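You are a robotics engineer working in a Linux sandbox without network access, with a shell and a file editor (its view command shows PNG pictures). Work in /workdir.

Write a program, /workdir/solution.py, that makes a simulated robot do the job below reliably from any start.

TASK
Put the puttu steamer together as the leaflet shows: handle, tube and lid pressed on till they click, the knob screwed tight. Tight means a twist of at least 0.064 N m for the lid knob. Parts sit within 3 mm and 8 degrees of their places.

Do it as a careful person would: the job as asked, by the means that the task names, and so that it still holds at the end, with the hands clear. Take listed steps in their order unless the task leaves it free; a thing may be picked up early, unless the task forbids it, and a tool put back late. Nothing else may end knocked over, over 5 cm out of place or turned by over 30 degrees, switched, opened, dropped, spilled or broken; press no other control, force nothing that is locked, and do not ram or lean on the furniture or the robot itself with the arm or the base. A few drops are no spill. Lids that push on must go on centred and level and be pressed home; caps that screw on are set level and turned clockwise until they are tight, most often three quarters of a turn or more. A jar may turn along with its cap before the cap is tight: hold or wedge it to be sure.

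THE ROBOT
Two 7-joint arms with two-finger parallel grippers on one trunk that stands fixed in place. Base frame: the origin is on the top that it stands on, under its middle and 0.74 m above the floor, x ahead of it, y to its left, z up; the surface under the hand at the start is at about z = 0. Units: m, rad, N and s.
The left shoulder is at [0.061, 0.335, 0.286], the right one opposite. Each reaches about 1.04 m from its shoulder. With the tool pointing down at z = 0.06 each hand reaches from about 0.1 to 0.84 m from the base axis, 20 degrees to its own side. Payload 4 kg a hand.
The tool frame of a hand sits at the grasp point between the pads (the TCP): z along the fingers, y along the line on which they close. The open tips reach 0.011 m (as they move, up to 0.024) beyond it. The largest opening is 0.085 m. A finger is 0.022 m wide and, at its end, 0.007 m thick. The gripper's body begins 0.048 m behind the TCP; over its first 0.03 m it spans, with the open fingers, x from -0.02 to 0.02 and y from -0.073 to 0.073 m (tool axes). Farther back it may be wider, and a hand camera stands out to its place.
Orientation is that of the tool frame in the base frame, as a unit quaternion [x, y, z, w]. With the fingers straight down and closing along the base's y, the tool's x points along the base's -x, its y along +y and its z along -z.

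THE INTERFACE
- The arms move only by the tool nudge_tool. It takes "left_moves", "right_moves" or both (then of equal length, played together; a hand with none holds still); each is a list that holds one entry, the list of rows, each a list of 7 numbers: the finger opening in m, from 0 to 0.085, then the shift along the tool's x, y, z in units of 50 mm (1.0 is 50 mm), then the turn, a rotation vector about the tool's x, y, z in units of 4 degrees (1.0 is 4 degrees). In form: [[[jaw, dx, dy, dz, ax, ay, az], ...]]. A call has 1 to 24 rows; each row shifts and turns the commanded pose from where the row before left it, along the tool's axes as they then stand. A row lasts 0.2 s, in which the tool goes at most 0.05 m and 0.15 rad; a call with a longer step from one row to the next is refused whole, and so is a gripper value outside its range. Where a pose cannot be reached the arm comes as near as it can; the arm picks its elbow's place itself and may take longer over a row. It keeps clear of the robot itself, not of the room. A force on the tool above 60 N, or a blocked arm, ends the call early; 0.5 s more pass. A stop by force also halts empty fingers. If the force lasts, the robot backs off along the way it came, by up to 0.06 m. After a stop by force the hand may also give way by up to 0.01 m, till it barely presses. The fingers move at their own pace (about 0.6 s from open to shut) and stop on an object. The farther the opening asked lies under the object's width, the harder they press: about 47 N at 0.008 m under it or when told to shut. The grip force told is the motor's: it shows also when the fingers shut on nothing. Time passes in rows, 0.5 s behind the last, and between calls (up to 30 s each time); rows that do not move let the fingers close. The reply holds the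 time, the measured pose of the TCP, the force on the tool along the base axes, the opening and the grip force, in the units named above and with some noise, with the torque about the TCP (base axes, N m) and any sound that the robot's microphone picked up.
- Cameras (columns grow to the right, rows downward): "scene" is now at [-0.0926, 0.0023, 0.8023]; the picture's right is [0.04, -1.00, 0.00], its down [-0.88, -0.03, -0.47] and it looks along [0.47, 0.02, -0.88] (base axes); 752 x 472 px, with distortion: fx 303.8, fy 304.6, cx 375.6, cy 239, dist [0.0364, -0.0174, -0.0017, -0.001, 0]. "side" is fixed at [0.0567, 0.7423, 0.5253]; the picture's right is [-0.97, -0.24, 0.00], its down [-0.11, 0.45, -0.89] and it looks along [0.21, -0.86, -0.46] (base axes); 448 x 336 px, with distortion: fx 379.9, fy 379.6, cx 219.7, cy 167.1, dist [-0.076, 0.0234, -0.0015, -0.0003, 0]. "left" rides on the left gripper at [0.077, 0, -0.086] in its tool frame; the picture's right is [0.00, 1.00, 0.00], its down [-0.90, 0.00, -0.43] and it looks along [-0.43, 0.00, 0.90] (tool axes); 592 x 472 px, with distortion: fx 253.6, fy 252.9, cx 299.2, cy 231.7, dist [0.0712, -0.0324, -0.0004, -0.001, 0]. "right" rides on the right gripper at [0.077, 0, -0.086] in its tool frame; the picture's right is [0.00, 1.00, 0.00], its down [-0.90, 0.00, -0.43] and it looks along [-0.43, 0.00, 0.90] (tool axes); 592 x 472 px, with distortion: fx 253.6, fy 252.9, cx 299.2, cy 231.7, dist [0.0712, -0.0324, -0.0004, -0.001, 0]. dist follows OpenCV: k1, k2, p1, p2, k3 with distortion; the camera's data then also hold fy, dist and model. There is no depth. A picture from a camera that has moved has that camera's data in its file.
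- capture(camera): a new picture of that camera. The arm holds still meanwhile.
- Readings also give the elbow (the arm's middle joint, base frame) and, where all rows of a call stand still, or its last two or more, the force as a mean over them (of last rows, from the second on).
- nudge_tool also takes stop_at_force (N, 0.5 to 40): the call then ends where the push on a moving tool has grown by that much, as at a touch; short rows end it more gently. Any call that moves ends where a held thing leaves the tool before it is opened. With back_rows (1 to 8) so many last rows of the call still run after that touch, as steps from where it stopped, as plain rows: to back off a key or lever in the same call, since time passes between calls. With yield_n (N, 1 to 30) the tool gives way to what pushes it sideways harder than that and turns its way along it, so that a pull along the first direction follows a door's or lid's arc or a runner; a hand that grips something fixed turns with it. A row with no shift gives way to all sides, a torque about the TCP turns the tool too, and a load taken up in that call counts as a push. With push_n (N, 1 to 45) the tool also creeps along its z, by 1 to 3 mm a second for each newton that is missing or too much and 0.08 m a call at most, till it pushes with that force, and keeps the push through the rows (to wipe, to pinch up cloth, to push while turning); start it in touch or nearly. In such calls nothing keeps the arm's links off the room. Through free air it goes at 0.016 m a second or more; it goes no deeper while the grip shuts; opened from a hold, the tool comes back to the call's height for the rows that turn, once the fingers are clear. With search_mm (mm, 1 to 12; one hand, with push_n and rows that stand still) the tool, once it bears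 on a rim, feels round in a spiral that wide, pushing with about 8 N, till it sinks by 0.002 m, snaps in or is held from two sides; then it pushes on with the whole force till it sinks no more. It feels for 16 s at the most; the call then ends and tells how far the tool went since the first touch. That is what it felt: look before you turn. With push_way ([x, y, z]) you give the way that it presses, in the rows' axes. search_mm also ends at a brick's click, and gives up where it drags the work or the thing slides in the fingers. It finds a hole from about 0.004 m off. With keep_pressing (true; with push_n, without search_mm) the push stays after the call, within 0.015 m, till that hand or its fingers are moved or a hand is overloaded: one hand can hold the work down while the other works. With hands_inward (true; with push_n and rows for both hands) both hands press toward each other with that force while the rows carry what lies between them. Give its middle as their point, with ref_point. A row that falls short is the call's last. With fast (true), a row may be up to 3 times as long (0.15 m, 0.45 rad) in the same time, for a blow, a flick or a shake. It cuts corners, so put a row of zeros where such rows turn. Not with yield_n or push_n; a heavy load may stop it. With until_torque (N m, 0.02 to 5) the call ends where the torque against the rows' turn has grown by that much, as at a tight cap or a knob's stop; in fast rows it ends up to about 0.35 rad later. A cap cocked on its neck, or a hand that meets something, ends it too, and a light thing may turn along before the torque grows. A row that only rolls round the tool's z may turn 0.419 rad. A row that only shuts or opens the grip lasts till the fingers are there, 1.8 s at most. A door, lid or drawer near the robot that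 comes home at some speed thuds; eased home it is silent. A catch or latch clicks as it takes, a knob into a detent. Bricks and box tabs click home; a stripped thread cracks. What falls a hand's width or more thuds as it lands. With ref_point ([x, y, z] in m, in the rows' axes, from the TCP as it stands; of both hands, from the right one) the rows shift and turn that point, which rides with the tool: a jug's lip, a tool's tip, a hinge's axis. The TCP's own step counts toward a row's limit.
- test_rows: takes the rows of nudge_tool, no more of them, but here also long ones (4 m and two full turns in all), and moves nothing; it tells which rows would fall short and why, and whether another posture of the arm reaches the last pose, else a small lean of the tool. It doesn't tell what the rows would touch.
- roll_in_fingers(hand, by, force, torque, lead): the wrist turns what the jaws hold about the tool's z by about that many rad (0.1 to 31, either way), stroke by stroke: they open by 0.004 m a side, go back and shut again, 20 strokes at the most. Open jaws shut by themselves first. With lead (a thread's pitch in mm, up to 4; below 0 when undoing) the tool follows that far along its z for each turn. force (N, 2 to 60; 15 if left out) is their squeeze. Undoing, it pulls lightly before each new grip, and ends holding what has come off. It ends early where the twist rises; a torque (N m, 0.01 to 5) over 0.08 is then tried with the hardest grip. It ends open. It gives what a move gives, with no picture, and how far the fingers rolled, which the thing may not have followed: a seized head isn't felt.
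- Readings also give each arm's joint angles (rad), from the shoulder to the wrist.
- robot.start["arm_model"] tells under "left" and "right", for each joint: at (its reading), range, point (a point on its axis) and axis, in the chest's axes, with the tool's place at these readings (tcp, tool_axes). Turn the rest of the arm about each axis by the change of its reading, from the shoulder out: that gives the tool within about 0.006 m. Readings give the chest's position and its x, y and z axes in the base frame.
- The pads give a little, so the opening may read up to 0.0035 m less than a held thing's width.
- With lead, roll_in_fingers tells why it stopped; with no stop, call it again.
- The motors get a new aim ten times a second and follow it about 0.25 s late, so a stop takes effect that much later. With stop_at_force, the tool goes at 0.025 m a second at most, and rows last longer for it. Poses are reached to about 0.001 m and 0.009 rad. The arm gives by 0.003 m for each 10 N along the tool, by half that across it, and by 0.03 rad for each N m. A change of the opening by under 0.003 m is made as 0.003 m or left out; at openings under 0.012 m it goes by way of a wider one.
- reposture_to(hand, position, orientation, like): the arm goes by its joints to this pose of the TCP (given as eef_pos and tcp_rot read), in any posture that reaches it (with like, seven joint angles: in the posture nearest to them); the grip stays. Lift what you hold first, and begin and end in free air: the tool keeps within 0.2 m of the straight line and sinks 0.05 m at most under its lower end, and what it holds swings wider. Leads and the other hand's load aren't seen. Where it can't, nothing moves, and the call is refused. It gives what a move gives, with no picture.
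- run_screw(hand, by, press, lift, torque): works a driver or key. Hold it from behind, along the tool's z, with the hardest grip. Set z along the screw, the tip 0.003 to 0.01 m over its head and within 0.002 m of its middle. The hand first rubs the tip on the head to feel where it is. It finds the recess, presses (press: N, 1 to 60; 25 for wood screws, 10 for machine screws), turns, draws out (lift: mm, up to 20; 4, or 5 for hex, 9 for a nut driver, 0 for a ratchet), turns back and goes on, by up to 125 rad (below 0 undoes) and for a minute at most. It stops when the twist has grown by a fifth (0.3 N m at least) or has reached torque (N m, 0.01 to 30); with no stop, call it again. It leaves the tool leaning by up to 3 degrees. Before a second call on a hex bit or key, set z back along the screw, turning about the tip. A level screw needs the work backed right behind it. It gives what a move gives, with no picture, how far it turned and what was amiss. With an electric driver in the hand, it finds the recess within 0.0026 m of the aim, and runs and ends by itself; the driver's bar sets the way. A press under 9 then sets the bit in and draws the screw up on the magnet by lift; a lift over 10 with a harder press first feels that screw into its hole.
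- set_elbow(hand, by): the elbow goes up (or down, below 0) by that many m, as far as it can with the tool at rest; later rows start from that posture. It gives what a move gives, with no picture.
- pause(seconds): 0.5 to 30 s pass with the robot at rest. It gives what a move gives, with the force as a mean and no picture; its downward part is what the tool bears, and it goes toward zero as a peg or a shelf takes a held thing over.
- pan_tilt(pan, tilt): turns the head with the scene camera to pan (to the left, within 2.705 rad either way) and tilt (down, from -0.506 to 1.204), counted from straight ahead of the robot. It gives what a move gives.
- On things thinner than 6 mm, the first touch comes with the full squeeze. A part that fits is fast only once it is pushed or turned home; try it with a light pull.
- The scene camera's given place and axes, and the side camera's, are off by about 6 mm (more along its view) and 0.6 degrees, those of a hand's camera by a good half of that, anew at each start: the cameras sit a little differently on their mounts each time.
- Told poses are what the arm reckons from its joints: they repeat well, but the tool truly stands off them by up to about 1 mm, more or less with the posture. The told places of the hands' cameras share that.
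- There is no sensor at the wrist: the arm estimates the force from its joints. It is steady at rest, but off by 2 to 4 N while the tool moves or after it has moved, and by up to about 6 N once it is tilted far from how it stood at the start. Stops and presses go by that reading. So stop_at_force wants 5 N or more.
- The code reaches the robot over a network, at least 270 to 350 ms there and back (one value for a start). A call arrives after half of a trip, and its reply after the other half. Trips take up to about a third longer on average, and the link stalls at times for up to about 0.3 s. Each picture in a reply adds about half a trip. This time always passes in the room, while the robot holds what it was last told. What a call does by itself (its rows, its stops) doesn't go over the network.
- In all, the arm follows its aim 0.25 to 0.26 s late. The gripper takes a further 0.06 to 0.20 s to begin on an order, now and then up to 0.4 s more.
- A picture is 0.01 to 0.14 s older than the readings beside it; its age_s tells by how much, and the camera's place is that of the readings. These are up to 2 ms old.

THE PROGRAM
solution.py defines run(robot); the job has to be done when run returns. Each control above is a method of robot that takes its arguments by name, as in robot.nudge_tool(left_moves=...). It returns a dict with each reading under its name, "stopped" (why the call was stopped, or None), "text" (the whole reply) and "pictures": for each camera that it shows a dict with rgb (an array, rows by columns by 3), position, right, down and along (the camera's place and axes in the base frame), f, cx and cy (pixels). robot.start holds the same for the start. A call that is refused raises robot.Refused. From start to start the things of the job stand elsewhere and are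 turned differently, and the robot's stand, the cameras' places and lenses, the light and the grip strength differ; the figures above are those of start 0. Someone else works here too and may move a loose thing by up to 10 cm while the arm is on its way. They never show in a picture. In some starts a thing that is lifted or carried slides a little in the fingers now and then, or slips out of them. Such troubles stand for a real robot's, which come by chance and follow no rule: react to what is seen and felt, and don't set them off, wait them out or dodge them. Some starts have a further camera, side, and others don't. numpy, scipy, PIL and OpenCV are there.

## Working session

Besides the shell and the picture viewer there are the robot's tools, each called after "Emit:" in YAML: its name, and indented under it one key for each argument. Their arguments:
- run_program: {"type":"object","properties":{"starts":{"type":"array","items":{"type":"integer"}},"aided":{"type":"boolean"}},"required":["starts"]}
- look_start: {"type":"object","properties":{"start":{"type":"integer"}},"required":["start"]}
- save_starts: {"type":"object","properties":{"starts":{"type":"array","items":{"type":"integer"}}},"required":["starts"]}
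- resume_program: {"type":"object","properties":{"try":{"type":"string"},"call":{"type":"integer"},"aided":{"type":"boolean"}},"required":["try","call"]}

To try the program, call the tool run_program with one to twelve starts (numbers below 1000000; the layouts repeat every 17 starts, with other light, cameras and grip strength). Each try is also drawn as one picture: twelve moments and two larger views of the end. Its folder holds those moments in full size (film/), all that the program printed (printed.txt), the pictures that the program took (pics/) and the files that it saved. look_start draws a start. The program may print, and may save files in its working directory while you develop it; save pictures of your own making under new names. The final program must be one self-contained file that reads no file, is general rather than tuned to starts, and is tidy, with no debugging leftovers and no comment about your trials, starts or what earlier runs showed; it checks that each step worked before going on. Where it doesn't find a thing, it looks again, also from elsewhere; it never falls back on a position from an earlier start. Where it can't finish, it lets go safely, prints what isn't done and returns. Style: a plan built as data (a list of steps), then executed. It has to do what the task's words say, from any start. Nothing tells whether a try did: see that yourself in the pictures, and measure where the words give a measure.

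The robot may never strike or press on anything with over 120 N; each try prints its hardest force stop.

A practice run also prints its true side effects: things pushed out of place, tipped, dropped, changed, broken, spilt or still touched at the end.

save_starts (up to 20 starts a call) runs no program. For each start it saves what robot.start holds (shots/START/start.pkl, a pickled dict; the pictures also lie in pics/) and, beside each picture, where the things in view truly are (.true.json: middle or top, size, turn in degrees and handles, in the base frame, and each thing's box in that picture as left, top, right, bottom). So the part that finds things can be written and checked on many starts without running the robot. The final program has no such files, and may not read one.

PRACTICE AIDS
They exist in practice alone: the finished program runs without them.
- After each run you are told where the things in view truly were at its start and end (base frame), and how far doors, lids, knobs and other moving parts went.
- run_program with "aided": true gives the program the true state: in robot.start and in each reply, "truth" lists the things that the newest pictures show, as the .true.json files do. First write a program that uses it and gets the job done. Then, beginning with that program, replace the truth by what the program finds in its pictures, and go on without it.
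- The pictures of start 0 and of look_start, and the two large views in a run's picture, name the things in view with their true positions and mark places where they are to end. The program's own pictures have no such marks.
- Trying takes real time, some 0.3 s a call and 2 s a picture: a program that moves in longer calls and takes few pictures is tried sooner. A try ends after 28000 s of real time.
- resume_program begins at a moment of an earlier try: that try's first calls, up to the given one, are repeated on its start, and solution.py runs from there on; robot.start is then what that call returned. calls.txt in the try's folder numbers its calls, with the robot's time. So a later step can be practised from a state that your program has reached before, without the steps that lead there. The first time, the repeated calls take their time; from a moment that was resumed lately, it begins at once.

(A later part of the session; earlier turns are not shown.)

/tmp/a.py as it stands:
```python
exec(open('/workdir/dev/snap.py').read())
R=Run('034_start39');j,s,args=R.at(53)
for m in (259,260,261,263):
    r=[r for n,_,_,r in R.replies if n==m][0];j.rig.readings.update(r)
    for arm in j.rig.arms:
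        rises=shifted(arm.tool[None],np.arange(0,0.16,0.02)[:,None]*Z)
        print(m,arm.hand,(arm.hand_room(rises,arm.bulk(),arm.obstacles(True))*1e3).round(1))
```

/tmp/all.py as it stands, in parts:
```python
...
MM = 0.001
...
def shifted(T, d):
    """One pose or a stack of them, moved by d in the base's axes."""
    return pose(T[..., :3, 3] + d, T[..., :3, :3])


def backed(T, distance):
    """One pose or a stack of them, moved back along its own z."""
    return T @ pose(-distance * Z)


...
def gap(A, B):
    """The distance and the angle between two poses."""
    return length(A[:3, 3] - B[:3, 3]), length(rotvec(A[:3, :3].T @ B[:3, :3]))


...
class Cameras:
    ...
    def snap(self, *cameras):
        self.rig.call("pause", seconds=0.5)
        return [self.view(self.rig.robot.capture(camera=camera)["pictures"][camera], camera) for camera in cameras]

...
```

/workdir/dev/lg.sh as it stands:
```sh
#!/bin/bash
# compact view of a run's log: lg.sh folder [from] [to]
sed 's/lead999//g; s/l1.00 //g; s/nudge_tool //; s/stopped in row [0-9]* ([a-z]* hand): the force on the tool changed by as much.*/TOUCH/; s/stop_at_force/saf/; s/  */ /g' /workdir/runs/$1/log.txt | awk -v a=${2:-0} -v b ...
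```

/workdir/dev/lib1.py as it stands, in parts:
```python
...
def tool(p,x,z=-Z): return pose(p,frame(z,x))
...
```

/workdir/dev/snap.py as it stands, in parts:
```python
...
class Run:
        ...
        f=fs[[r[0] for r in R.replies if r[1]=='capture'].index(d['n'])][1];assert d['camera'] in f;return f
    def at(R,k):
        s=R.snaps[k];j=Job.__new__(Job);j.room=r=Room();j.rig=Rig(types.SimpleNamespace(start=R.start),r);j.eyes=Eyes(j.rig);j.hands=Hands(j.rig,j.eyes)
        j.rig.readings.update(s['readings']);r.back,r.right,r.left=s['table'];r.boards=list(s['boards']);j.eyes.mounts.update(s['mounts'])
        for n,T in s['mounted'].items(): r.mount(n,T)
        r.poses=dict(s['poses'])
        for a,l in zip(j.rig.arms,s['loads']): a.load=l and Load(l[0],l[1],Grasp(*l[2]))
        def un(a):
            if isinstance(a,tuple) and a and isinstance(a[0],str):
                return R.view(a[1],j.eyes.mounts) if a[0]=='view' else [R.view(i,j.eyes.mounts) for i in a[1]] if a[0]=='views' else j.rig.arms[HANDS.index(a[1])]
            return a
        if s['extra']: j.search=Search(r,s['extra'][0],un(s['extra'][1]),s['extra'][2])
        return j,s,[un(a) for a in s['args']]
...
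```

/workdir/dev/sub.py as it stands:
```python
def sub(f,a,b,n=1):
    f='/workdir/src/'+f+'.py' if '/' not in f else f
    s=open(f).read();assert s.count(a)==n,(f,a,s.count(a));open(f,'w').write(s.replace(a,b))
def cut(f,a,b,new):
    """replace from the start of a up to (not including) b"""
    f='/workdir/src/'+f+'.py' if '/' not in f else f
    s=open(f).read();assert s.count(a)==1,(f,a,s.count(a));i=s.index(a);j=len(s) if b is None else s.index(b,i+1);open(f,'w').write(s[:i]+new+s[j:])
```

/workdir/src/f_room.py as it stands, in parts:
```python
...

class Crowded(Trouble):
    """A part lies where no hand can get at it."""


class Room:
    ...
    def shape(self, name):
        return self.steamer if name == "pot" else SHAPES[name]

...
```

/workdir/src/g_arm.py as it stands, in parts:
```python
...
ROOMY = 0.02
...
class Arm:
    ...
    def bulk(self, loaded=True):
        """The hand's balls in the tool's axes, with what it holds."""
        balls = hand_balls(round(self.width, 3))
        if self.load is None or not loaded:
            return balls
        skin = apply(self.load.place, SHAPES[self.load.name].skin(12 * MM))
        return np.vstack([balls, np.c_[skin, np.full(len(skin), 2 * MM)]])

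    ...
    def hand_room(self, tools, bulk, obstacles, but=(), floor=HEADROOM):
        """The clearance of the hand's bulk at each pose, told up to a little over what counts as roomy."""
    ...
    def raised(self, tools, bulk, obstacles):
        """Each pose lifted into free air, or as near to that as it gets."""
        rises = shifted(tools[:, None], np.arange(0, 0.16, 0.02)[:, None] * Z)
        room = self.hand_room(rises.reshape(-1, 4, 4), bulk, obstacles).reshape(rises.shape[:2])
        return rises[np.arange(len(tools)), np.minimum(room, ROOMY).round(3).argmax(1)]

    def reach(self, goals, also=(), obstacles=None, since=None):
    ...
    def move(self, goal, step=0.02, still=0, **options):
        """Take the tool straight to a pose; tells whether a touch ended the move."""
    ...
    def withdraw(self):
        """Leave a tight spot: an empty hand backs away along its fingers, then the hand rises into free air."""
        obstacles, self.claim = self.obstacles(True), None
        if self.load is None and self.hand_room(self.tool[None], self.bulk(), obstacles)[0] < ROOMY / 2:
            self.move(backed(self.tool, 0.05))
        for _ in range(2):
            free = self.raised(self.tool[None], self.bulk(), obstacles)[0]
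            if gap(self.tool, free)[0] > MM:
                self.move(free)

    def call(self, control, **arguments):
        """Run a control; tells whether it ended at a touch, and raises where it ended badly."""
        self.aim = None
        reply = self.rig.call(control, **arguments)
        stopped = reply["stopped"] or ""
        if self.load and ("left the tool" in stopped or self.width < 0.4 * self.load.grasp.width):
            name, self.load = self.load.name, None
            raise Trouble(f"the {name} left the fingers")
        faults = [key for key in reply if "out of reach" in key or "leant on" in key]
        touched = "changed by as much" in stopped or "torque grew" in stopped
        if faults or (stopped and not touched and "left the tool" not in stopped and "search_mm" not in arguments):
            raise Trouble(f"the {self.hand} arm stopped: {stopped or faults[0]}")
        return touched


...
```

```bash
cd /workdir; export OMP_NUM_THREADS=1 OPENBLAS_NUM_THREADS=1; python - <<'E'
import re
s=open('dev/snap.py').read()
s=s.replace("    def at(R,k):\n","    def at(R,k,pics=True):\n").replace("        def un(a):\n","        if not pics: return j,s,None\n        def un(a):\n")
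open('dev/snap.py','w').write(s)
E
sed -i 's/R.at(53)/R.at(53,False)/' /tmp/a.py; python /tmp/a.py
```

```text
259 left [ 30.   30.   30.   27.5   7.6 -12.4 -31.  -51. ]
259 right [15.9 15.7 14.7 13.6 13.3 10.5 12.3 18.4]
260 left [-11.5  -1.8  11.5  27.    7.6 -12.4 -31.  -51. ]
260 right [ 12.6  19.3  15.5   8.7  -3.  -17.7 -31.5 -46. ]
261 left [-17.   -0.8  16.9  -1.7 -21.7 -31.7 -37.6 -37.6]
261 right [ 12.7  19.3   9.7  -5.  -20.4 -29.4 -32.2 -43.6]
263 left [  2.   -1.7 -21.7 -31.6 -37.5 -37.5 -37.5 -37.5]
263 right [ 18.3  27.2  28.7  11.7  -3.1 -18.  -27.5 -29.6]
```

```bash
cd /workdir; export OMP_NUM_THREADS=1 OPENBLAS_NUM_THREADS=1; PYTHONPATH=dev python - <<'E'
from sub import *
sub('src/g_arm.py','''        """Each pose lifted into free air, or as near to that as it gets."""
        rises = shifted(tools[:, None], np.arange(0, 0.16, 0.02)[:, None] * Z)
        room = self.hand_room(rises.reshape(-1, 4, 4), bulk, obstacles).reshape(rises.shape[:2])
        return rises[np.arange(len(tools)), np.minimum(room, ROOMY).round(3).argmax(1)]
''','''        """Each pose lifted into free air, or as near to that as is worth the way."""
        lifts = np.arange(0, 0.16, 0.02)
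        rises = shifted(tools[:, None], lifts[:, None] * Z)
        room = self.hand_room(rises.reshape(-1, 4, 4), bulk, obstacles).reshape(rises.shape[:2])
        return rises[np.arange(len(tools)), (np.minimum(room, ROOMY) - 0.04 * lifts).argmax(1)]
''')
sub('src/g_arm.py','''        if self.load is None and self.hand_room(self.tool[None], self.bulk(), obstacles)[0] < ROOMY / 2:
            self.move(backed(self.tool, 0.05))
        for _ in range(2):
            free = self.raised(self.tool[None], self.bulk(), obstacles)[0]
            if gap(self.tool, free)[0] > MM:
                self.move(free)
''','''        with contextlib.suppress(OutOfReach):
            if self.load is None and self.hand_room(self.tool[None], self.bulk(), obstacles)[0] < ROOMY / 2:
                self.move(backed(self.tool, 0.05))
            for _ in range(2):
                free = self.raised(self.tool[None], self.bulk(), obstacles)[0]
                if gap(self.tool, free)[0] > MM:
                    self.move(free)
''')
sub('src/g_arm.py','''        faults = [key for key in reply if "out of reach" in key or "leant on" in key]
''','''        if any("out of reach" in key for key in reply):
            raise OutOfReach(f"the {self.hand} arm fell short")
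        faults = [key for key in reply if "leant on" in key]
''')
sub('src/f_room.py','''class Crowded(Trouble):''','''class OutOfReach(Trouble):
    """An arm did not get as far as it was sent."""


class Crowded(Trouble):''')
E
cat runs/034_start45/printed.txt;  W=200 dev/lg.sh 034_start45 195 420 | grep -v "^[0-9]* [0-9]* meas.*\(lid\|knob\|disc\|sleeve\)" | cut -c1-190 | head -120
```

```text
set the handle on its tab: the handle left the fingers
set the gasket on the neck: the fingertips stand out under the ring
push the gasket down onto its ledge: the ring is not home
push the gasket down onto its ledge: the ring is nowhere to be seen
set the tube over the neck: the tube left the fingers
The steamer is put together.
197 411 inspect handle cpu106
207 431 examine #46 handle cpu106
207 431 . pot s0.37 w0.27 ev167 @[311.6 -79.1 56.5] e[ 0. -1.1] yaw+2.4 2
207 431 . pot s0.44 w0.34 ev290 @[312.1 -79. 56.6] e[ 0.1 -1. ] yaw-0.1 | handle s0.58 w0.55 ev390 @[311.5 39.1 68.7] e[-0.5 0.1 -0.3] tilt 5.1/0.0 2
207 431 . pot s0.41 w0.30 ev244 @[312.2 -79.1 56.5] e[ 0.2 -1.1] yaw-0.2 | handle s0.22 w0.19 ev-119 @[306.6 36.3 76.8] e[-5.4 -2.7 7.8] tilt 14.0/0.0 2
207 431 . pot s0.41 w0.30 ev240 @[312.1 -79. 56.5] e[ 0. -1.] yaw-0.1 | handle s0.21 w0.20 ev-127 @[305.8 38.9 78.8] e[-6.2 -0.1 9.8] tilt 14.6/0.0 2
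207 431 . pot s0.41 w0.31 ev253 @[311.9 -79.2 56.5] e[-0.1 -1.2] yaw-0.0 | handle s0.20 w0.18 ev-156 @[309.9 38.1 85.5] e[-2.1 -0.9 16.5] tilt 12.6/0.0 2
207 431 = True [82. 0. 58.]
207 431 ===== set the gasket on the neck cpu107
207 431 locate ring cpu107
215 450 meas #47 ring 1 -> ring s0.73 w0.73 l0.45 ev200 @[223.1 100.4 13. ] e[ 0.1 -0.6 -1. ] tilt 17.1/20.0
218 456 meas #48 ring 2 -> ring s0.61 w0.55 l0.53 ev301 @[223.2 100.5 12.9] e[ 0.2 -0.5 -1.1] tilt 18.7/20.0
218 456 find #50 pot 2 -> pot s0.37 w0.33 l0.45 ev100 @[312.4 -31.6 56.1] e[ 0.3 -1.3] yaw-0.1
225 470 confirm #53 ring cpu111
225 470 . ring s0.59 w0.52 ev469 @[223.1 100.5 13.2] e[ 0.1 -0.5 -0.8] tilt 18.3/20.0 3
227 474 > left {'saf': 9} z 41.7 F [-0.3 0.6 1. ] w 24.8 {}
228 476 held left w8.0/7.0 lean0 tilt18 off [ 0.3 0.3 -0.1]
237 490 gauge #54 left cpu112
237 490 . ring s0.48 w0.42 ev196 @[313. -90.3 164.4] e[ 0. -1.3 0.4] tilt 1.2/0.0 | pot s0.43 w0.43 ev409 @[311.7 -31.7 56.1] e[-0.3 -1.4] yaw-0.0 2
237 490 engage left cpu112
241 494 gauge #55 left cpu112
241 494 . ring s0.47 w0.42 ev175 @[312. -91.4 122.4] e[-0. -2.4 0.4] tilt 0.9/1.0 | pot s0.41 w0.39 ev291 @[311.7 -31.4 56.2] e[-0.3 -1.1] yaw-0.0 2
243 498 > left {'saf': 5} z 136.9 F [-0.5 0.5 0.3] w 7.6 {'stopped': "TOUCH
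246 500 gauge #56 left cpu112
246 500 . ring s0.49 w0.46 ev191 @[311.5 -90.6 119.3] e[ 0.5 -1.6 0.3] tilt 0.2/2.0 | pot s0.40 w0.39 ev282 @[311.6 -31.4 56.3] e[-0.4 -1.1] yaw-0.1 2
247 502 !! TROUBLE the fingertips stand out under the ring
247 502 PRINT set the gasket on the neck: the fingertips stand out under the ring
247 502 recover cpu112
248 503 set_down left cpu112
252 515 > left {'saf': 6} z 24.7 F [-1.7 -0.2 1.8] w 7.2 {'stopped': "TOUCH
259 532 locate pot cpu112
262 536 meas #57 pot 1 -> pot s0.58 w0.58 ev416 lead311 @[312.3 -30.7 56.3] e[ 0.6 -0.5] yaw+0.3
265 543 meas #58 pot 2 -> pot s0.55 w0.52 l0.58 ev712 @[312.1 -30.5 56. ] e[ 0.1 -0.2] yaw+0.1
265 543 locate ring cpu118
269 553 meas #59 ring 1 -> ring s0.75 w0.75 l0.42 ev246 @[386.9 421.4 4.8] e[ 0.9 0.4 -0.2] tilt 0.9/0.0
272 558 meas #60 ring 2 -> ring s0.68 w0.65 l0.56 ev416 @[386.5 421.2 4.4] e[ 0.5 0.2 -0.6] tilt 0.9/0.0
277 567 confirm #63 ring cpu121
277 567 . ring s0.67 w0.64 ev645 @[386.6 421.2 4.5] e[ 0.6 0.2 -0.5] tilt 0.9/0.0 3
279 571 > left {'saf': 9} z 26.2 F [0.7 0.6 2.1] w 25.2 {}
280 572 held left w8.0/7.0 lean0 tilt1 off [-0. -0.2 0.4]
296 606 gauge #64 left cpu122
296 606 . ring s0.50 w0.44 ev218 @[312.9 -89.5 160.2] e[-1.1 -0.5 0.2] tilt 0.1/1.0 | pot s0.47 w0.47 ev457 @[311.3 -30.2 56. ] e[-0.8 0.1] yaw-0.0 2
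296 606 engage left cpu122
300 610 gauge #65 left cpu122
300 610 . ring s0.53 w0.52 ev240 @[310.8 -89.4 122.8] e[-1.2 -0.4 0.8] tilt 0.2/1.0 | pot s0.43 w0.33 ev281 @[311.4 -30.3 56. ] e[-0.7 -0. ] yaw-0.1 2
302 614 > left {'saf': 5} z 136.5 F [-2. -0.1 2.9] w 8.0 {}
305 615 gauge #66 left cpu122
305 615 . ring s0.59 w0.58 ev268 @[310.9 -89.7 115.3] e[-1.1 -0.7 0.3] tilt 0.2/1.0 | pot s0.42 w0.31 ev242 @[311.1 -30.3 56. ] e[-0.9 -0. ] yaw-0.1 2
310 621 inspect ring cpu122
310 621 examine #67 ring cpu122
310 621 . pot s0.39 w0.33 ev279 @[311.7 -30.1 55.9] e[-0.3 0.2] yaw-0.1 2
310 621 . pot s0.40 w0.33 ev283 @[311.8 -30.1 55.9] e[-0.3 0.2] yaw-0.1 | ring s0.44 w0.34 ev51 @[311.7 -90.1 87.9] e[ -0.3 -1.1 -27.1] tilt 6.6/1.0 2
310 621 . pot s0.41 w0.34 ev302 @[311.8 -30.1 55.9] e[-0.3 0.2] yaw-0.1 | ring s0.32 w0.26 ev10 @[312. -89.6 99.8] e[ 0. -0.6 -15.2] tilt 8.7/1.0 2
310 621 . pot s0.41 w0.34 ev302 @[311.7 -30. 55.9] e[-0.3 0.3] yaw-0.1 | ring s0.35 w0.35 ev33 @[311.5 -89.5 104.5] e[ -0.5 -0.5 -10.5] tilt 4.5/1.0 2
310 621 . pot s0.42 w0.34 ev303 @[311.8 -30.2 56. ] e[-0.3 0.2] yaw-0.1 | ring s0.62 w0.62 ev326 @[312. -89.6 114.7] e[ 0. -0.6 -0.3] tilt 0.7/1.0 2
310 621 . pot s0.42 w0.34 ev306 @[311.8 -30.2 56. ] e[-0.3 0.2] yaw-0.1 | ring s0.63 w0.63 ev337 @[312. -89.6 114.8] e[ 0. -0.6 -0.2] tilt 0.7/1.0 2
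310 621 = True [ 0. 0. 110.3]
310 621 ===== push the gasket down onto its ledge cpu123
319 638 confirm #68 pot cpu124
319 638 . pot s0.45 w0.45 ev255 @[311.9 -30.7 59.6] e[-0.2 -0.4] yaw-0.1 1
321 646 > left {'saf': 28} z 118.1 F [-2.5 5.8 23.2] w 50.0 {}
324 650 inspect ring cpu124
332 666 examine #69 ring cpu124
332 666 . pot s0.22 w0.20 ev-242 @[312.2 -33.3 55.9] e[-1.9 5.1] yaw-0.9 2
332 666 . pot s0.25 w0.23 ev-137 @[312.8 -35.8 56. ] e[-1. 2.6] yaw-0.6 | ring s0.31 w0.24 ev8 @[314. -92.1 91.1] e[ 0. 5.9 -1.9] tilt 8.8/0.0 2
332 666 . pot s0.25 w0.23 ev-143 @[312.7 -35.6 56. ] e[-1.1 2.7] yaw-0.6 | ring s0.39 w0.28 ev56 @[313.9 -94.4 95.8] e[-0.1 3.6 2.8] tilt 18.6/0.0 2
332 666 . pot s0.23 w0.19 ev-221 @[312.1 -33.7 55.9] e[-2. 4.7] yaw-0.9 | ring s0.37 w0.33 ev52 @[313.6 -91.8 103.3] e[-0.4 6.2 10.3] tilt 6.5/0.0 2
332 666 . pot s0.22 w0.21 ev-214 @[311.8 -33. 55.9] e[-2.5 5.4] yaw-1.2 | ring s0.25 w0.23 ev-51 @[313.2 -92. 107.2] e[-0.8 6. 14.2] tilt 13.6/0.0 2
332 666 . pot s0.23 w0.20 ev-193 @[312.1 -33.2 55.9] e[-2.1 5.1] yaw-1.0 | ring s0.19 w0.11 ev-134 @[312.9 -89.1 115.9] e[-1.1 8.9 22.9] tilt 6.1/0.0 2
332 666 = False 
332 666 PRINT push the gasket down onto its ledge: the ring is not home
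332 666 recover cpu125
332 666 locate pot cpu125
335 670 meas #70 pot 1 -> pot s0.53 w0.53 l0.48 ev294 @[313.2 -38.9 56. ] e[-0.1 -0.7] yaw-0.1
338 676 meas #71 pot 2 -> pot s0.56 w0.53 ev679 @[313.4 -39.1 56.1] e[ 0. -0.9] yaw-0.2
338 676 locate ring cpu130
341 684 meas #72 ring 1 -> ring s0.58 w0.58 l0.06 ev62 @[305.7 -91.7 83.1] e[-8.3 6.3 -9.9] tilt 10.5/0.0
341 684 meas #73 ring 1 -> None
345 693 find #75 ring 1 -> None
345 693 find #76 ring 1 -> None
345 693 find #77 ring 1 -> None
345 693 roam cpu131
369 727 find #78 ring 8 -> None
369 727 find #79 ring 8 -> None
369 727 find #80 ring 8 -> None
369 727 !! TROUBLE the ring is nowhere to be seen
369 727 PRINT push the gasket down onto its ledge: the ring is nowhere to be seen
369 727 recover cpu132
369 727 locate pot cpu132
372 733 meas #81 pot 1 -> pot s0.56 w0.56 ev397 @[313.5 -38.8 56.1] e[-0. -0.6] yaw-0.3
375 739 meas #82 pot 2 -> pot s0.52 w0.48 l0.50 ev639 @[313.5 -38.8 56. ] e[-0.2 -0.5] yaw-0.5
375 739 locate ring cpu137
375 739 inspect ring cpu137
381 750 examine #83 ring cpu138
381 750 . pot s0.49 w0.44 ev656 @[313.3 -38.3 56. ] e[-0.5 0.1] yaw-0.6 2
381 750 . pot s0.51 w0.45 ev661 @[313.3 -38.3 56. ] e[-0.5 0.1] yaw-0.6 | ring s0.63 w0.61 ev113 @[314. -98.3 91.5] e[ 0. -0.3 -1.5] tilt 0.8/0.0 2
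381 750 . pot s0.51 w0.45 ev665 @[313.3 -38.3 56. ] e[-0.4 0. ] yaw-0.6 | ring s0.44 w0.42 ev83 @[314. -98.3 99.6] e[-0. -0.3 6.6] tilt 2.5/0.0 2
381 750 . pot s0.51 w0.46 ev669 @[313.4 -38.3 56. ] e[-0.4 0.1] yaw-0.6 | ring s0.45 w0.42 ev96 @[313.9 -98.3 100. ] e[-0.1 -0.3 7. ] tilt 1.9/0.0 2
381 750 . pot s0.50 w0.45 ev618 @[313.4 -38.3 56. ] e[-0.4 0.1] yaw-0.6 | ring s0.24 w0.24 ev-60 @[314.3 -98.8 107.8] e[ 0.3 -0.8 14.8] tilt 5.6/0.0 2
381 750 . pot s0.49 w0.45 ev543 @[313.3 -38.3 56.1] e[-0.4 -0. ] yaw-0.5 | ring s0.18 w0.17 ev-132 @[313.8 -97.4 112. ] e[-0.2 0.6 19. ] tilt 14.1/0.0 2
381 750 = True [ 0. 0. 87.5]
386 758 confirm #84 pot cpu138
386 758 . pot s0.48 w0.48 ev316 @[312.9 -38.5 56.1] e[-0.7 -0.1] yaw-0.3 1
388 764 > right {'saf': 28} z 118.1 F [-1.2 0.3 3.8] w 48.8 {'stopped': "TOUCH
390 767 inspect ring cpu138
396 775 examine #85 ring cpu139
396 775 . pot s0.46 w0.43 ev539 @[313.5 -38.2 56.2] e[-0.2 0.2] yaw-0.4 2
396 775 . pot s0.48 w0.44 ev558 @[313.5 -38.1 56.2] e[-0.1 0.2] yaw-0.4 | ring s0.57 w0.52 ev91 @[314.4 -98. 91.7] e[ 0.4 -0. -1.3] tilt 0.2/0.0 2
396 775 . pot s0.48 w0.44 ev554 @[313.5 -38.2 56.2] e[-0.1 0.2] yaw-0.4 | ring s0.41 w0.31 ev51 @[314.7 -97.8 94.1] e[0.7 0.2 1.1] tilt 6.2/0.0 2
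396 775 . pot s0.47 w0.44 ev543 @[313.5 -38.2 56.2] e[-0.2 0.2] yaw-0.4 | ring s0.39 w0.39 ev57 @[314.3 -98.2 100.4] e[ 0.3 -0.2 7.4] tilt 0.6/0.0 2
396 775 . pot s0.46 w0.44 ev481 @[313.4 -38.2 56.2] e[-0.2 0.1] yaw-0.4 | ring s0.24 w0.22 ev-56 @[313.6 -99.2 106.7] e[-0.4 -1.2 13.7] tilt 7.4/0.0 2
396 775 . pot s0.44 w0.41 ev419 @[313.5 -38.2 56.2] e[-0.2 0.1] yaw-0.5 | ring s0.19 w0.14 ev-123 @[ 314.6 -101.5 111.9] e[ 0.6 -3.5 18.9] tilt 3.4/0.0 2
396 775 = True [ 0. 0. 87.5]
396 775 ===== lay the steam disc on the neck cpu139
396 775 locate disc cpu139
396 775 inspect disc cpu139
402 783 examine #86 disc cpu140
402 783 . pot s0.48 w0.45 ev632 @[313.5 -38.1 56.2] e[-0.1 0.3] yaw-0.4 2
402 783 . pot s0.48 w0.45 ev593 @[313.5 -38. 56.2] e[-0.1 0.3] yaw-0.4 | disc s0.41 w0.37 ev64 @[314. -98.5 116.2] e[ 90. -312.5 93.2] tilt 2.5/0.0 2
402 783 . pot s0.47 w0.44 ev544 @[313.5 -38. 56.3] e[-0.1 0.3] yaw-0.4 | disc s0.22 w0.18 ev-56 @[314.3 -97.1 120.7] e[ 90.3 -311.1 97.7] tilt 10.6/0.0 2
```

```bash
cd /workdir; cat src/l_eyes.py src/k_look.py
```

```text
# ---------------------------------------------------------------- keeping track of the things

class Eyes(Cameras):
    """Finds the things and keeps the room's poses true to the pictures."""

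    def update(self, views, names, near=None):
        """Find these things anew, the known ones only where they lie near a place and show in a view."""
        room = self.room
        for name in names:
            if name in room.mounted or any(arm.load and arm.load.name == name for arm in self.rig.arms):
                continue
            place = room.centre(name) if name in room.poses else None
            if place is not None and (near is not None and length(place - near) > 0.2
                                      or not any(view.shows(place[None])[0] for view in views)):
                continue
            search = Search(room, name, views)
            find = search.find if near is None or name in STANDING else search.measure
            for body in map(find, [None] if place is None else [place, None]):
                if body and body.likely:
                    room.poses[name] = body.T
                    break

    def find_boards(self, views):
        self.room.boards = []
        while len(self.room.boards) < 4 and (body := Search(self.room, "board", views).find()) and body.likeness > 0.4:
            self.room.boards.append(body.T)

    def calibrate(self):
        """Learn how the cameras truly sit on their mounts, from views of the pot from all sides."""
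        room, views = self.room, []
        self.mounts.update({camera: np.eye(4) for camera in self.mounts})
        for arm in self.rig.arms:
            own, target = [], room.poses["pot"][:3, 3] + 0.08 * Z
            for _ in range(4):
                own.append(self.look(target, 0.2, (15, 35, 50), unlike(own, target, roll=1.2), "pot", arm))
            views += own
        overview = self.glance()
        for reaches in ((12, 10, 8, 6, 5, 4, 3, 2, 2), (4, 3, 2, 2)):
            pot = Search(room, "pot", views).measure(room.centre("pot"))
            if pot is None:
                break
            boards = [Body(SHAPES["board"], T, UPRIGHT) for T in room.boards]
            fit([pot, *boards], overview + views, room.solids(but=("pot",)), reaches, calibrate=True)
            room.poses["pot"], room.boards = pot.T, [board.T for board in boards]
        if pot is None or not pot.plain:
            room.poses.pop("pot")
            raise Trouble("the views of the pot do not agree")
        return overview + views

    def study(self, name, place):
        """Look at a place from two sides; the views, if they plainly show the thing there or close by."""
        room, shape = self.room, self.room.shape(name)
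        lead, taken, views, distance = place, [], [], 0.15 + shape.radius
        for _ in range(5):
            taken.append(self.look(place, distance, (10, 25, 40), unlike(views, place), name))
            views.append(taken[-1])
            body = Search(room, name, views).measure(place, aloft=place[2] > max(0.06, shape.centre[2] + 0.015))
            if not (body and body.plain):
                views = views[-1:]
                body = Search(room, name, views).measure()
                if not (body and body.likely):
                    break
            place, room.poses[name] = body.centre, body.T
            close = sum(length(view.eye - place) < 1.7 * distance for view in views)
            if close > (1 if body.sure and body.lead > 10 else 2):
                if self.mistaken(name, place, views, body.evidence):
                    return None
                room.poses[name] = body.T
                return views
        self.mistaken(name, lead, taken[:2], 0)
        return None

    def mistaken(self, name, place, views, evidence):
        """Forget a part, and tell whether a like one fits its place with more evidence; that one is noted there."""
        room = self.room
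        if name == "pot":
            return False
        room.poses.pop(name, None)
        for other in SEATS:
            if other not in (name, *room.mounted) and rivals(name, other) and (
                    abs(SHAPES[other].radius - SHAPES[name].radius) < 16 * MM):
                rival = Search(room, other, views).measure(place)
                if rival and length(rival.centre - place) < 0.018 and rival.evidence > evidence:
                    room.poses[other] = rival.T
                    return True
        return False

    def leads(self, name):
        """Places where a thing may be, each from a wider search than the one before."""
        room, tried = self.room, []
        if name in room.poses:
            yield room.centre(name)
        elif name in SEATS and "pot" in room.poses:
            self.inspect(name)
            if name in room.poses or name in room.mounted:
                yield room.centre(name) if name in room.poses else None
        for gather in (self.glance, self.roam):
            room.poses.pop(name, None)
            views = gather()
            for _ in range(3):
                if body := Search(room, name, views, tried).find():
                    tried.append(body.centre)
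                    yield body.centre

    def locate(self, name):
        """Measure closely where a thing is, and its neighbours; the views that did it."""
        for place in self.leads(name):
            if name in self.room.mounted:
                return []
            if views := self.study(name, place):
                if name != "pot" and not self.room.mount_if_on(name, self.room.poses[name]):
                    self.update(views, [other for other in THINGS[1:] if other != name], place)
                return views
        for other in SEATS:
            self.room.poses.pop(other, None)
        raise Trouble(f"the {name} is nowhere to be seen")

    def stirs(self, name, before):
        """Whether a thing moves by itself: whether its part of the scene camera's view changes more than the table."""
        table = before.within(*self.room.bounds) * before.unmasked > 0.5
        thing = before.cover(SHAPES[name], self.room.poses[name]) > 0
        for view in self.snap(*["scene"] * 3) if thing.any() else ():
            change = np.log((view.image.mean(2) + 8) / (before.image.mean(2) + 8))
            change = abs(cv2.GaussianBlur(change - np.median(change), (0, 0), 0.8))
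            if np.percentile(change[thing], 97) > 2.5 * np.percentile(change[table], 97):
                return True
        return False

    def spot(self, name, view, within=0.04):
        """Find a thing by one view alone, close to where it was."""
        place = self.room.centre(name)
        body = Search(self.room, name, [view]).measure(place)
        if not (body and body.plain and length(body.centre - place) < within):
            raise Trouble(f"the {name} is not where it was")
        self.room.note(name, body.T)

    def steamer(self, views, spread, others=()):
        """The steamer where it was, free to shift only in those directions that these views tell well."""
        body = Body(self.room.steamer, self.room.poses["pot"])
        rays = [unit(body.centre - view.eye)[:2] for view in views if len(body.edges(view, others).points) > 60]
        told, ways = np.linalg.eigh(sum((np.eye(2) - np.outer(ray, ray) for ray in rays), np.zeros((2, 2))))
        body.axes = frame(Z, np.r_[ways[:, 0], 0])
        body.spread = np.r_[np.where(told > 0.35, spread[:2], 0.03 * MM), spread[2:]]
        return body

    def confirm(self, name, views):
        """Check that a thing still is where it was, in the last of these views too, and measure it with them all."""
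        room = self.room
        body = self.steamer(views, UNMOVED) if name == "pot" else Body(SHAPES[name], room.poses[name])
        fit([body], views, room.solids(but=(name,)))
        if not (body.steady if name == "pot" else body.plain):
            raise Trouble(f"the {name} is not where it was")
        room.note(name, body.T)

    def watch_seat(self, arm):
        """Bring the other hand's camera to see the held part and its seat from the side, and measure both."""
        name, views = arm.load.name, self.snap(arm.hand)
        mouth = self.room.seat(name, SEATS[name].entry + 0.01)

        def slantwise(cameras):
            x, y, _ = apply(inverse(mouth), cameras[:, :3, 3]).T
            return 10 * abs(np.arctan2(abs(y), x) - 40 * DEG)

        wish = slantwise if name == "handle" else unlike(views, mouth[:3, 3], 70 * DEG)
        self.gauge(arm, views + [self.look(mouth[:3, 3], 0.18, (55, 70, 80), wish, "pot", arm.other)])

    def gauge(self, arm, views, steamer=True):
        """Measure how the part sits in this arm's fingers, and with it the steamer."""
        room, name, tool = self.room, arm.load.name, arm.tool
        pot = [self.steamer(views, UNMOVED, [(SHAPES[name], arm.held)])] if steamer else []
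        others = room.solids(but=("pot",) if steamer else ())
        pads = pose((fingertip(arm.width) - 8 * MM) * Z)
        planned = inverse(arm.load.grasp.tool @ pads)
        slid = untwist(inverse(pads) @ arm.load.place @ inverse(planned)) * (1, 0, 1, 0, 1, 0)

        def guess(slide):
            return Body(SHAPES[name], tool @ pads @ twist(slid + slide) @ planned, GRIPPED, tool[:3, :3])

        part = guess(np.zeros(6))
        fit([part, *pot], views, others)
        for good, pivots in (("sure", (-0.2, 0, 0.2)), ("plain", (-1.0, -0.7, -0.45, 0.45, 0.7, 1.0))):
            if not getattr(part, good):
                slides = itertools.product((-5 * MM, 0, 5 * MM), [0], (-4 * MM, 0, 4 * MM, 8 * MM), [0], pivots, [0])
                part = best_fit([part, *(guess(np.array(slide)) for slide in slides)], views, room.solids())
                fit([part, *pot], views, others)
        if not all(body.steady for body in (part, *pot)):
            raise Trouble(f"the {name} or the steamer is not where it was")
        arm.load = arm.load._replace(place=inverse(tool) @ part.T)
        room.poses.update(("pot", body.T) for body in pot)

    def inspect(self, name, views=()):
        """Count a part to the steamer only if views show it on its way home; tells whether they do."""
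        if views and self.examine(name, views):
            return True
        target, views = self.room.seat(name, SEATS[name].entry)[:3, 3], []
        for _ in range(2):
            views.append(self.look(target, 0.2, (40, 55, 70), unlike(views, target, 60 * DEG), "pot"))
        if not self.examine(name, views) and name not in self.room.poses:
            body = Search(self.room, name, views).measure(target, aloft=True)
            if body and body.plain:
                self.room.poses[name] = body.T
        return name in self.room.mounted

    def examine(self, name, views):
        room, seat = self.room, SEATS[name]
        room.mount(name, None)
        others, trials = room.solids(but=("pot",)), []
        for height in (None, *np.linspace(seat.home, seat.entry, min(5, 2 + int((seat.entry - seat.home) / 0.007)))):
            part = [] if height is None else [Body(SHAPES[name], room.seat(name, height))]
            trials.append([self.steamer(views, UPRIGHT, [(SHAPES[name], room.seat(name, seat.home))]), *part])
            fit(trials[-1], views, others)
        steamer, *found = max(trials, key=lambda bodies: sum(body.evidence for body in bodies))
        if steamer.steady:
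            room.poses["pot"] = steamer.T
        for part in found:
            tell_from_neck(name, part, views, room)
            if not (part.steady and room.mount_if_on(name, part.T)) and part.plain:
                room.poses[name] = part.T
        return name in room.mounted


# ---------------------------------------------------------------- going to look

def directions(tilts, count):
    """Unit vectors at these angles from the vertical (in degrees), all round."""
    return np.array([np.cos(tilt * DEG) * Z + np.sin(tilt * DEG) * heading(2 * np.pi * k / count)
                     for tilt in tilts for k in range(count if tilt else 1)])


def unlike(views, target, angle=45 * DEG, roll=0):
    """A wish for a camera that sees the target from another side than these views do, and rolled against them."""
    def wish(cameras):
        if not views:
            return 0
        aside = np.min([angle_between(cameras[:, :3, 3] - target, view.eye - target) for view in views], 0)
        rolled = np.min([angle_between(cameras[:, 2, :3], view.pose[2, :3]) for view in views], 0)
        return 8 * np.clip(angle - aside, 0, None) + 3 * np.clip(roll - rolled, 0, None)
    return wish


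class Cameras:
    """Takes pictures, and brings a hand's camera to where it sees a thing well."""

    def __init__(self, rig):
        self.rig, self.room = rig, rig.room
        self.mounts = {camera: np.eye(4) for camera in ("scene", *HANDS)}

    def snap(self, *cameras):
        self.rig.call("pause", seconds=0.5)
        return [self.view(self.rig.robot.capture(camera=camera)["pictures"][camera], camera) for camera in cameras]

    def view(self, picture, camera):
        told = (self.rig.arms[HANDS.index(camera)].tool @ LENS if camera in HANDS
                else pose(picture["position"], frame(picture["along"], picture["right"])))
        fixed = self.rig.fixed
        balls = np.vstack([fixed[fixed[:, 2] < 0.4], *(arm.balls(bulk=arm.bulk(False)) for arm in self.rig.arms)])
        return View(picture, camera, told, self.mounts, balls)

    def look(self, target, distance, tilts, wish=None, name=None, arm=None):
        """A picture of the target from about this distance, by the nearest free hand; wish rates camera poses."""
        free = [arm for arm in self.rig.arms if arm.load is None and arm.claim is None]
        for arm in [arm] if arm else sorted(free, key=lambda arm: length(arm.chain.shoulder - target)):
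            if self.aim(arm, target, distance, tilts, wish, name):
                if arm.other.claim is None and self.hidden(target, apply(arm.tool, LENS[:3, 3]), arm.other.balls(), name):
                    arm.other.park()
                return self.snap(arm.hand)[0]
        raise Trouble("no camera can get a view")

    def aim(self, arm, target, distance, tilts, wish, name):
        obstacles, rolls = arm.obstacles(), heading(np.arange(12) * 30 * DEG + 0.1)
        eyes = target + np.vstack([directions(tilts, 12) * d for d in distance * np.array([1, 1.25, 1.6])])
        cameras = pose(eyes[:, None], frame(target - eyes[:, None], rolls)).reshape(-1, 4, 4)
        cost = [3 * length(eye - target) / distance + 6 * self.hidden(target, eye, obstacles, name) for eye in eyes]
        cost = np.repeat(cost, len(rolls)) + (wish(cameras) if wish else 0)
        tools = cameras @ inverse(LENS)
        for group in np.array_split(np.argsort(cost, kind="stable"), 1 + len(cost) // 300):
            group = group[arm.hand_room(tools[group], arm.bulk(), obstacles) > ROOMY + 2 * MM]
            reach = arm.reach(tools[group], obstacles=obstacles)
            best = np.argsort(reach.cost + cost[group])[:min(3, np.isfinite(reach.cost).sum())]
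            if any(arm.travel(reach.q[k]) for k in best):
                return True
        return False

    def hidden(self, target, eye, balls, name):
        """The share of the target's surroundings that the robot or other things hide from the eye."""
        points = target + 15 * MM * np.array([0 * X, X, -X, Y, -Y])
        covered = screened(points, eye, balls)
        for _, shape, T in self.room.things(but=(name, "board")):
            covered |= shape.hides(apply(inverse(T), points), apply(inverse(T), eye))
        return covered.mean()

    def glance(self):
        """The scene camera's view with the arms out of the way."""
        for arm in self.rig.arms:
            arm.park()
        return self.snap("scene")

    def roam(self):
        """Views of the whole table from the hands' cameras."""
        views = []
        for arm, (x, y) in itertools.product(self.rig.arms, ((0.15, 0.12), (0.45, 0.15), (0.45, 0.48), (0.15, 0.45))):
            with contextlib.suppress(Trouble):
                views.append(self.look(np.array([x, y * arm.side, 0]), 0.36, (0, 15, 30), arm=arm))
        return views
```

```bash
cd /workdir; cat runs/034_start35/printed.txt;  W=170 dev/lg.sh 034_start35 100 330 | grep -v "^[0-9]* [0-9]* meas.*\(lid\|knob\|disc\|sleeve\)" | awk '{ if ($3=="." && c++>0) next; if ($3!=".") c=0; print}' | head -130
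```

```text
RETAKE: no hand can get at the handle
press the handle on till it clicks: the handle is not home
push the gasket down onto its ledge: the ring is not home
lay the steam disc on the neck: the disc left the fingers
The steamer is put together.
105 220 meas #29 handle 1 -> handle s0.52 w0.52 l0.44 ev154 lead22 @[ 424.6 -150.8 66.9] e[-2.4 3.2 -3.1] tilt 3.4/0.0
108 226 meas #30 handle 2 -> handle s0.55 w0.45 ev306 lead64 @[ 425.7 -153.8 71.3] e[-1.3 0.2 1.3] tilt 1.3/0.0
108 226 find #31 pot 2 -> pot s0.49 w0.43 ev194 @[323.1 -96.8 56.9] e[-1.7 1.3] yaw-0.3
113 239 confirm #34 pot cpu89
113 239 . pot s0.42 w0.42 ev165 @[322.9 -97.7 56.8] e[-2. 0.4] yaw-0.2 1
115 243 > right {'saf': 9} z 116.4 F [ 0. -2.3 2.8] w 70.4 {}
116 245 held right w46.0/46.0 lean25 tilt25 off [ 0.1 -0.1 0.5]
116 245 !! TROUBLE no hand can get at the handle
123 252 confirm #36 pot cpu90
123 252 . pot s0.43 w0.43 ev192 @[323.1 -96.9 56.9] e[-1.9 1.2] yaw+0.0 1
125 256 > right {'saf': 9} z 116.6 F [-1.5 -0.7 2.9] w 70.4 {}
126 258 held right w46.0/46.0 lean25 tilt25 off [-0.3 -0.1 0.1]
129 264 locate pot cpu90
132 267 meas #37 pot 1 -> pot s0.44 w0.44 ev206 lead27 @[271.1 -64.8 56.9] e[-1.8 1.4] yaw-0.5
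135 273 meas #38 pot 2 -> pot s0.47 w0.44 ev483 @[271.6 -65.6 57. ] e[-1.4 0.5] yaw-0.1
135 273 PRINT RETAKE: no hand can get at the handle
135 273 recover cpu96
135 273 locate pot cpu96
138 280 meas #39 pot 1 -> pot s0.51 w0.51 ev283 lead41 @[271.5 -66.6 57. ] e[-1.5 -0.5] yaw-0.3
141 287 meas #40 pot 2 -> pot s0.47 w0.43 ev481 @[271.5 -65.8 57.1] e[-1.5 0.2] yaw-0.2
141 287 turn 0
141 287 ===== press the handle on till it clicks cpu102
141 287 locate handle cpu102
144 294 meas #41 handle 1 -> handle s0.52 w0.52 l0.27 ev116 lead24 @[ 365.7 -120.9 63.7] e[-9.3 2.1 -6.3] tilt 7.5/0.0
147 300 meas #42 handle 2 -> handle s0.49 w0.45 l0.48 ev229 lead63 @[ 373.1 -122.5 71. ] e[-1.9 0.5 1. ] tilt 1.1/0.0
155 320 confirm #43 pot cpu107
155 320 . pot s0.38 w0.38 ev120 @[314.4 -88. 57.1] e[-0.2 1.3] yaw-0.3 1
158 324 > left {'saf': 9} z 117.4 F [-0.3 1.2 2.2] w 70.4 {}
159 326 held left w45.6/46.0 lean25 tilt25 off [-0.2 0.7 -0.5]
160 328 > left {'push_n': 40} z 112.2 F [-0.4 6.5 37. ] w 45.2 {}
166 338 confirm #44 pot cpu107
166 338 . pot s0.25 w0.25 ev-52 @[314.6 -88.3 57.2] e[-1.4 1.2] yaw+3.8 1
168 344 > right {'saf': 6} z 106.3 F [-1.5 0.7 1.6] w 0.0 {'stopped': "TOUCH
169 345 > right {'push_n': 12} z 106.1 F [-3.4 -1.2 11.8] w 0.0 {}
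170 347 > right {'push_n': 20} z 106.0 F [-4.6 -2.3 18.8] w 0.0 {}
171 348 > right {'push_n': 28} z 105.2 F [-5.2 -3.7 26.2] w 0.0 {'heard': 'snap'}
177 357 inspect handle cpu107
186 373 examine #45 handle cpu108
186 373 . pot s0.35 w0.35 ev72 @[271.9 -65.3 57.2] e[-1. 0.7] yaw-0.1 2
186 373 = False 
186 373 meas #46 handle 2 -> handle s0.46 w0.41 l0.55 ev226 lead25 @[ 369.9 -129.5 69.8] e[-2.1 0.5 0.8] tilt 0.2/0.0
186 373 PRINT press the handle on till it clicks: the handle is not home
186 373 recover cpu112
186 373 locate pot cpu112
189 380 meas #47 pot 1 -> pot s0.53 w0.53 l0.52 ev211 lead35 @[271.4 -66.7 56. ] e[-1.5 -0.6] yaw-0.4
192 387 meas #48 pot 2 -> pot s0.52 w0.50 l0.57 ev388 lead54 @[271.5 -66. 56.1] e[-1.5 0.1] yaw-0.4
192 387 turn 0
192 387 locate handle cpu117
195 394 meas #49 handle 1 -> handle s0.63 w0.63 l0.38 ev153 lead1 @[ 370.9 -127.8 65.5] e[-1.1 2.2 -3.5] tilt 169.2/0.0
198 400 meas #50 handle 2 -> handle s0.52 w0.46 l0.46 ev237 lead7 @[ 369.9 -129.4 63.9] e[-2.1 0.6 -5.1] tilt 172.8/0.0
202 410 meas #51 handle 3 -> handle s0.50 w0.42 l0.48 ev360 lead132 @[ 370.6 -128.6 70.3] e[-1.4 1.4 1.3] tilt 1.6/0.0
202 410 ===== set the gasket on the neck cpu127
202 410 locate ring cpu127
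206 421 meas #52 ring 1 -> ring s0.68 w0.68 l0.53 ev265 @[438.6 148.2 15. ] e[ 0.6 -0.8 -0. ] tilt 0.5/0.0
209 426 meas #53 ring 2 -> ring s0.68 w0.67 l0.63 ev473 @[438.3 148.3 14.5] e[ 0.3 -0.7 -0.5] tilt 0.6/0.0
209 426 meas #55 tube 2 -> tube s0.63 w0.61 ev448 lead280 @[346.3 139.7 37.6] e[-0.7 -0.3 -0.4] tilt 91.7/91.0
214 438 confirm #58 ring cpu133
214 438 . ring s0.67 w0.66 ev708 @[438.2 148.2 14.7] e[ 0.2 -0.8 -0.3] tilt 0.6/0.0 3
216 442 > left {'saf': 9} z 36.8 F [1.1 0.3 1.4] w 24.8 {}
217 444 held left w8.0/7.0 lean0 tilt1 off [-0.2 0. 0.3]
230 471 gauge #59 left cpu134
230 471 . ring s0.49 w0.27 ev176 @[261.9 -60. 160. ] e[-0.1 -1. 1. ] tilt 0.7/0.0 | pot s0.43 w0.34 ev395 @[313.3 -92.6 56.2] e[-0. -0.9] yaw-0.4 2
230 471 engage left cpu134
234 474 gauge #60 left cpu134
234 474 . ring s0.50 w0.46 ev216 @[262.9 -60.3 122.5] e[-0.1 -0.3 0.5] tilt 0.2/1.0 | pot s0.40 w0.35 ev263 @[313.3 -92.6 56.4] e[-0. -0.9] yaw-0.4 2
236 479 > left {'saf': 5} z 137.3 F [ 0.3 -0.2 3.3] w 8.0 {'stopped': "TOUCH
239 480 gauge #61 left cpu135
239 480 . ring s0.53 w0.48 ev220 @[263.4 -61. 116. ] e[-0.6 -1. -0. ] tilt 0.2/1.0 | pot s0.39 w0.36 ev229 @[312.9 -92.7 56.6] e[-0.5 -1. ] yaw-0.3 2
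244 485 inspect ring cpu135
244 485 examine #62 ring cpu135
244 485 . pot s0.40 w0.34 ev324 @[313.2 -92.6 56.7] e[-0.2 -0.9] yaw-0.4 2
244 485 = True [ 0. 0. 106.8]
244 485 ===== push the gasket down onto its ledge cpu135
249 493 confirm #63 pot cpu137
249 493 . pot s0.50 w0.50 ev383 @[313.5 -92.4 58.8] e[ 0.1 -0.6] yaw-0.4 1
251 499 > left {'saf': 28} z 135.8 F [-2.1 0.9 5.5] w 49.2 {'stopped': "TOUCH
254 504 inspect ring cpu137
263 519 examine #64 ring cpu137
263 519 . pot s0.43 w0.43 ev457 @[311.9 -92.4 56.9] e[-1.4 -0.5] yaw+0.3 2
263 519 = True [ 0. 0. 104.9]
263 519 PRINT push the gasket down onto its ledge: the ring is not home
263 519 recover cpu138
263 519 locate pot cpu138
266 524 meas #65 pot 1 -> pot s0.53 w0.53 l0.43 ev366 @[311. -93. 57.] e[-2.1 -1.2] yaw+0.2
269 530 meas #66 pot 2 -> pot s0.47 w0.40 ev465 lead446 @[311. -92.6 57. ] e[-2. -0.7] yaw+0.1
274 540 confirm #67 pot cpu143
274 540 . pot s0.47 w0.47 ev323 @[312.3 -92.6 57.1] e[-0.9 -0.9] yaw+0.4 1
276 547 > right {'saf': 28} z 119.1 F [ 0.3 -0.6 3.4] w 49.2 {'stopped': "TOUCH
278 550 inspect ring cpu143
285 560 examine #68 ring cpu144
285 560 . pot s0.41 w0.36 ev375 @[312.2 -92.4 56.4] e[-1. -0.6] yaw+0.3 2
285 560 = True [ 0. 0. 87.5]
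285 560 ===== lay the steam disc on the neck cpu144
285 560 locate disc cpu144
299 591 find #73 pot 2 -> pot s0.49 w0.47 ev204 @[312.7 -92.3 56.5] e[-0.6 -0.6] yaw+0.4
299 591 meas #74 tube 2 -> tube s0.52 w0.51 l0.61 ev418 lead162 @[347.4 140.4 38.4] e[0.4 0.4 0.4] tilt 91.4/91.0
304 603 confirm #76 disc cpu151
304 603 . disc s0.68 w0.61 ev472 @[330.9 48.6 23. ] e[-0.1 -0.4 0. ] tilt 0.2/0.0 3
306 607 > left {'saf': 9} z 47.7 F [-0.3 -0.1 2.3] w 32.4 {}
307 608 held left w11.6/12.0 lean0 tilt0 off [ 0.5 -0.1 0.1]
310 613 INJECTED DROP disc [310.7 -10.4 143.8]
312 615 PRINT lay the steam disc on the neck: the disc left the fingers
312 615 recover cpu151
312 615 locate pot cpu151
317 624 meas #77 pot 1 -> pot s0.51 w0.51 ev329 @[310.8 -91.5 56.5] e[-2.6 0.2] yaw+0.4
320 631 meas #78 pot 2 -> pot s0.49 w0.46 ev601 lead376 @[311.5 -92.3 56.6] e[-1.9 -0.6] yaw+0.4
320 631 locate disc cpu157
320 631 inspect disc cpu157
326 642 examine #79 disc cpu157
326 642 . pot s0.43 w0.41 ev470 @[312. -92.8 56.8] e[-1.2 -1.1] yaw+0.3 2
326 642 = False 
330 650 find #81 disc 1 -> disc s0.57 w0.57 l0.61 ev42 @[560.5 483.3 15. ] e[0.5 3.3 2. ] tilt 2.4/0.0
```

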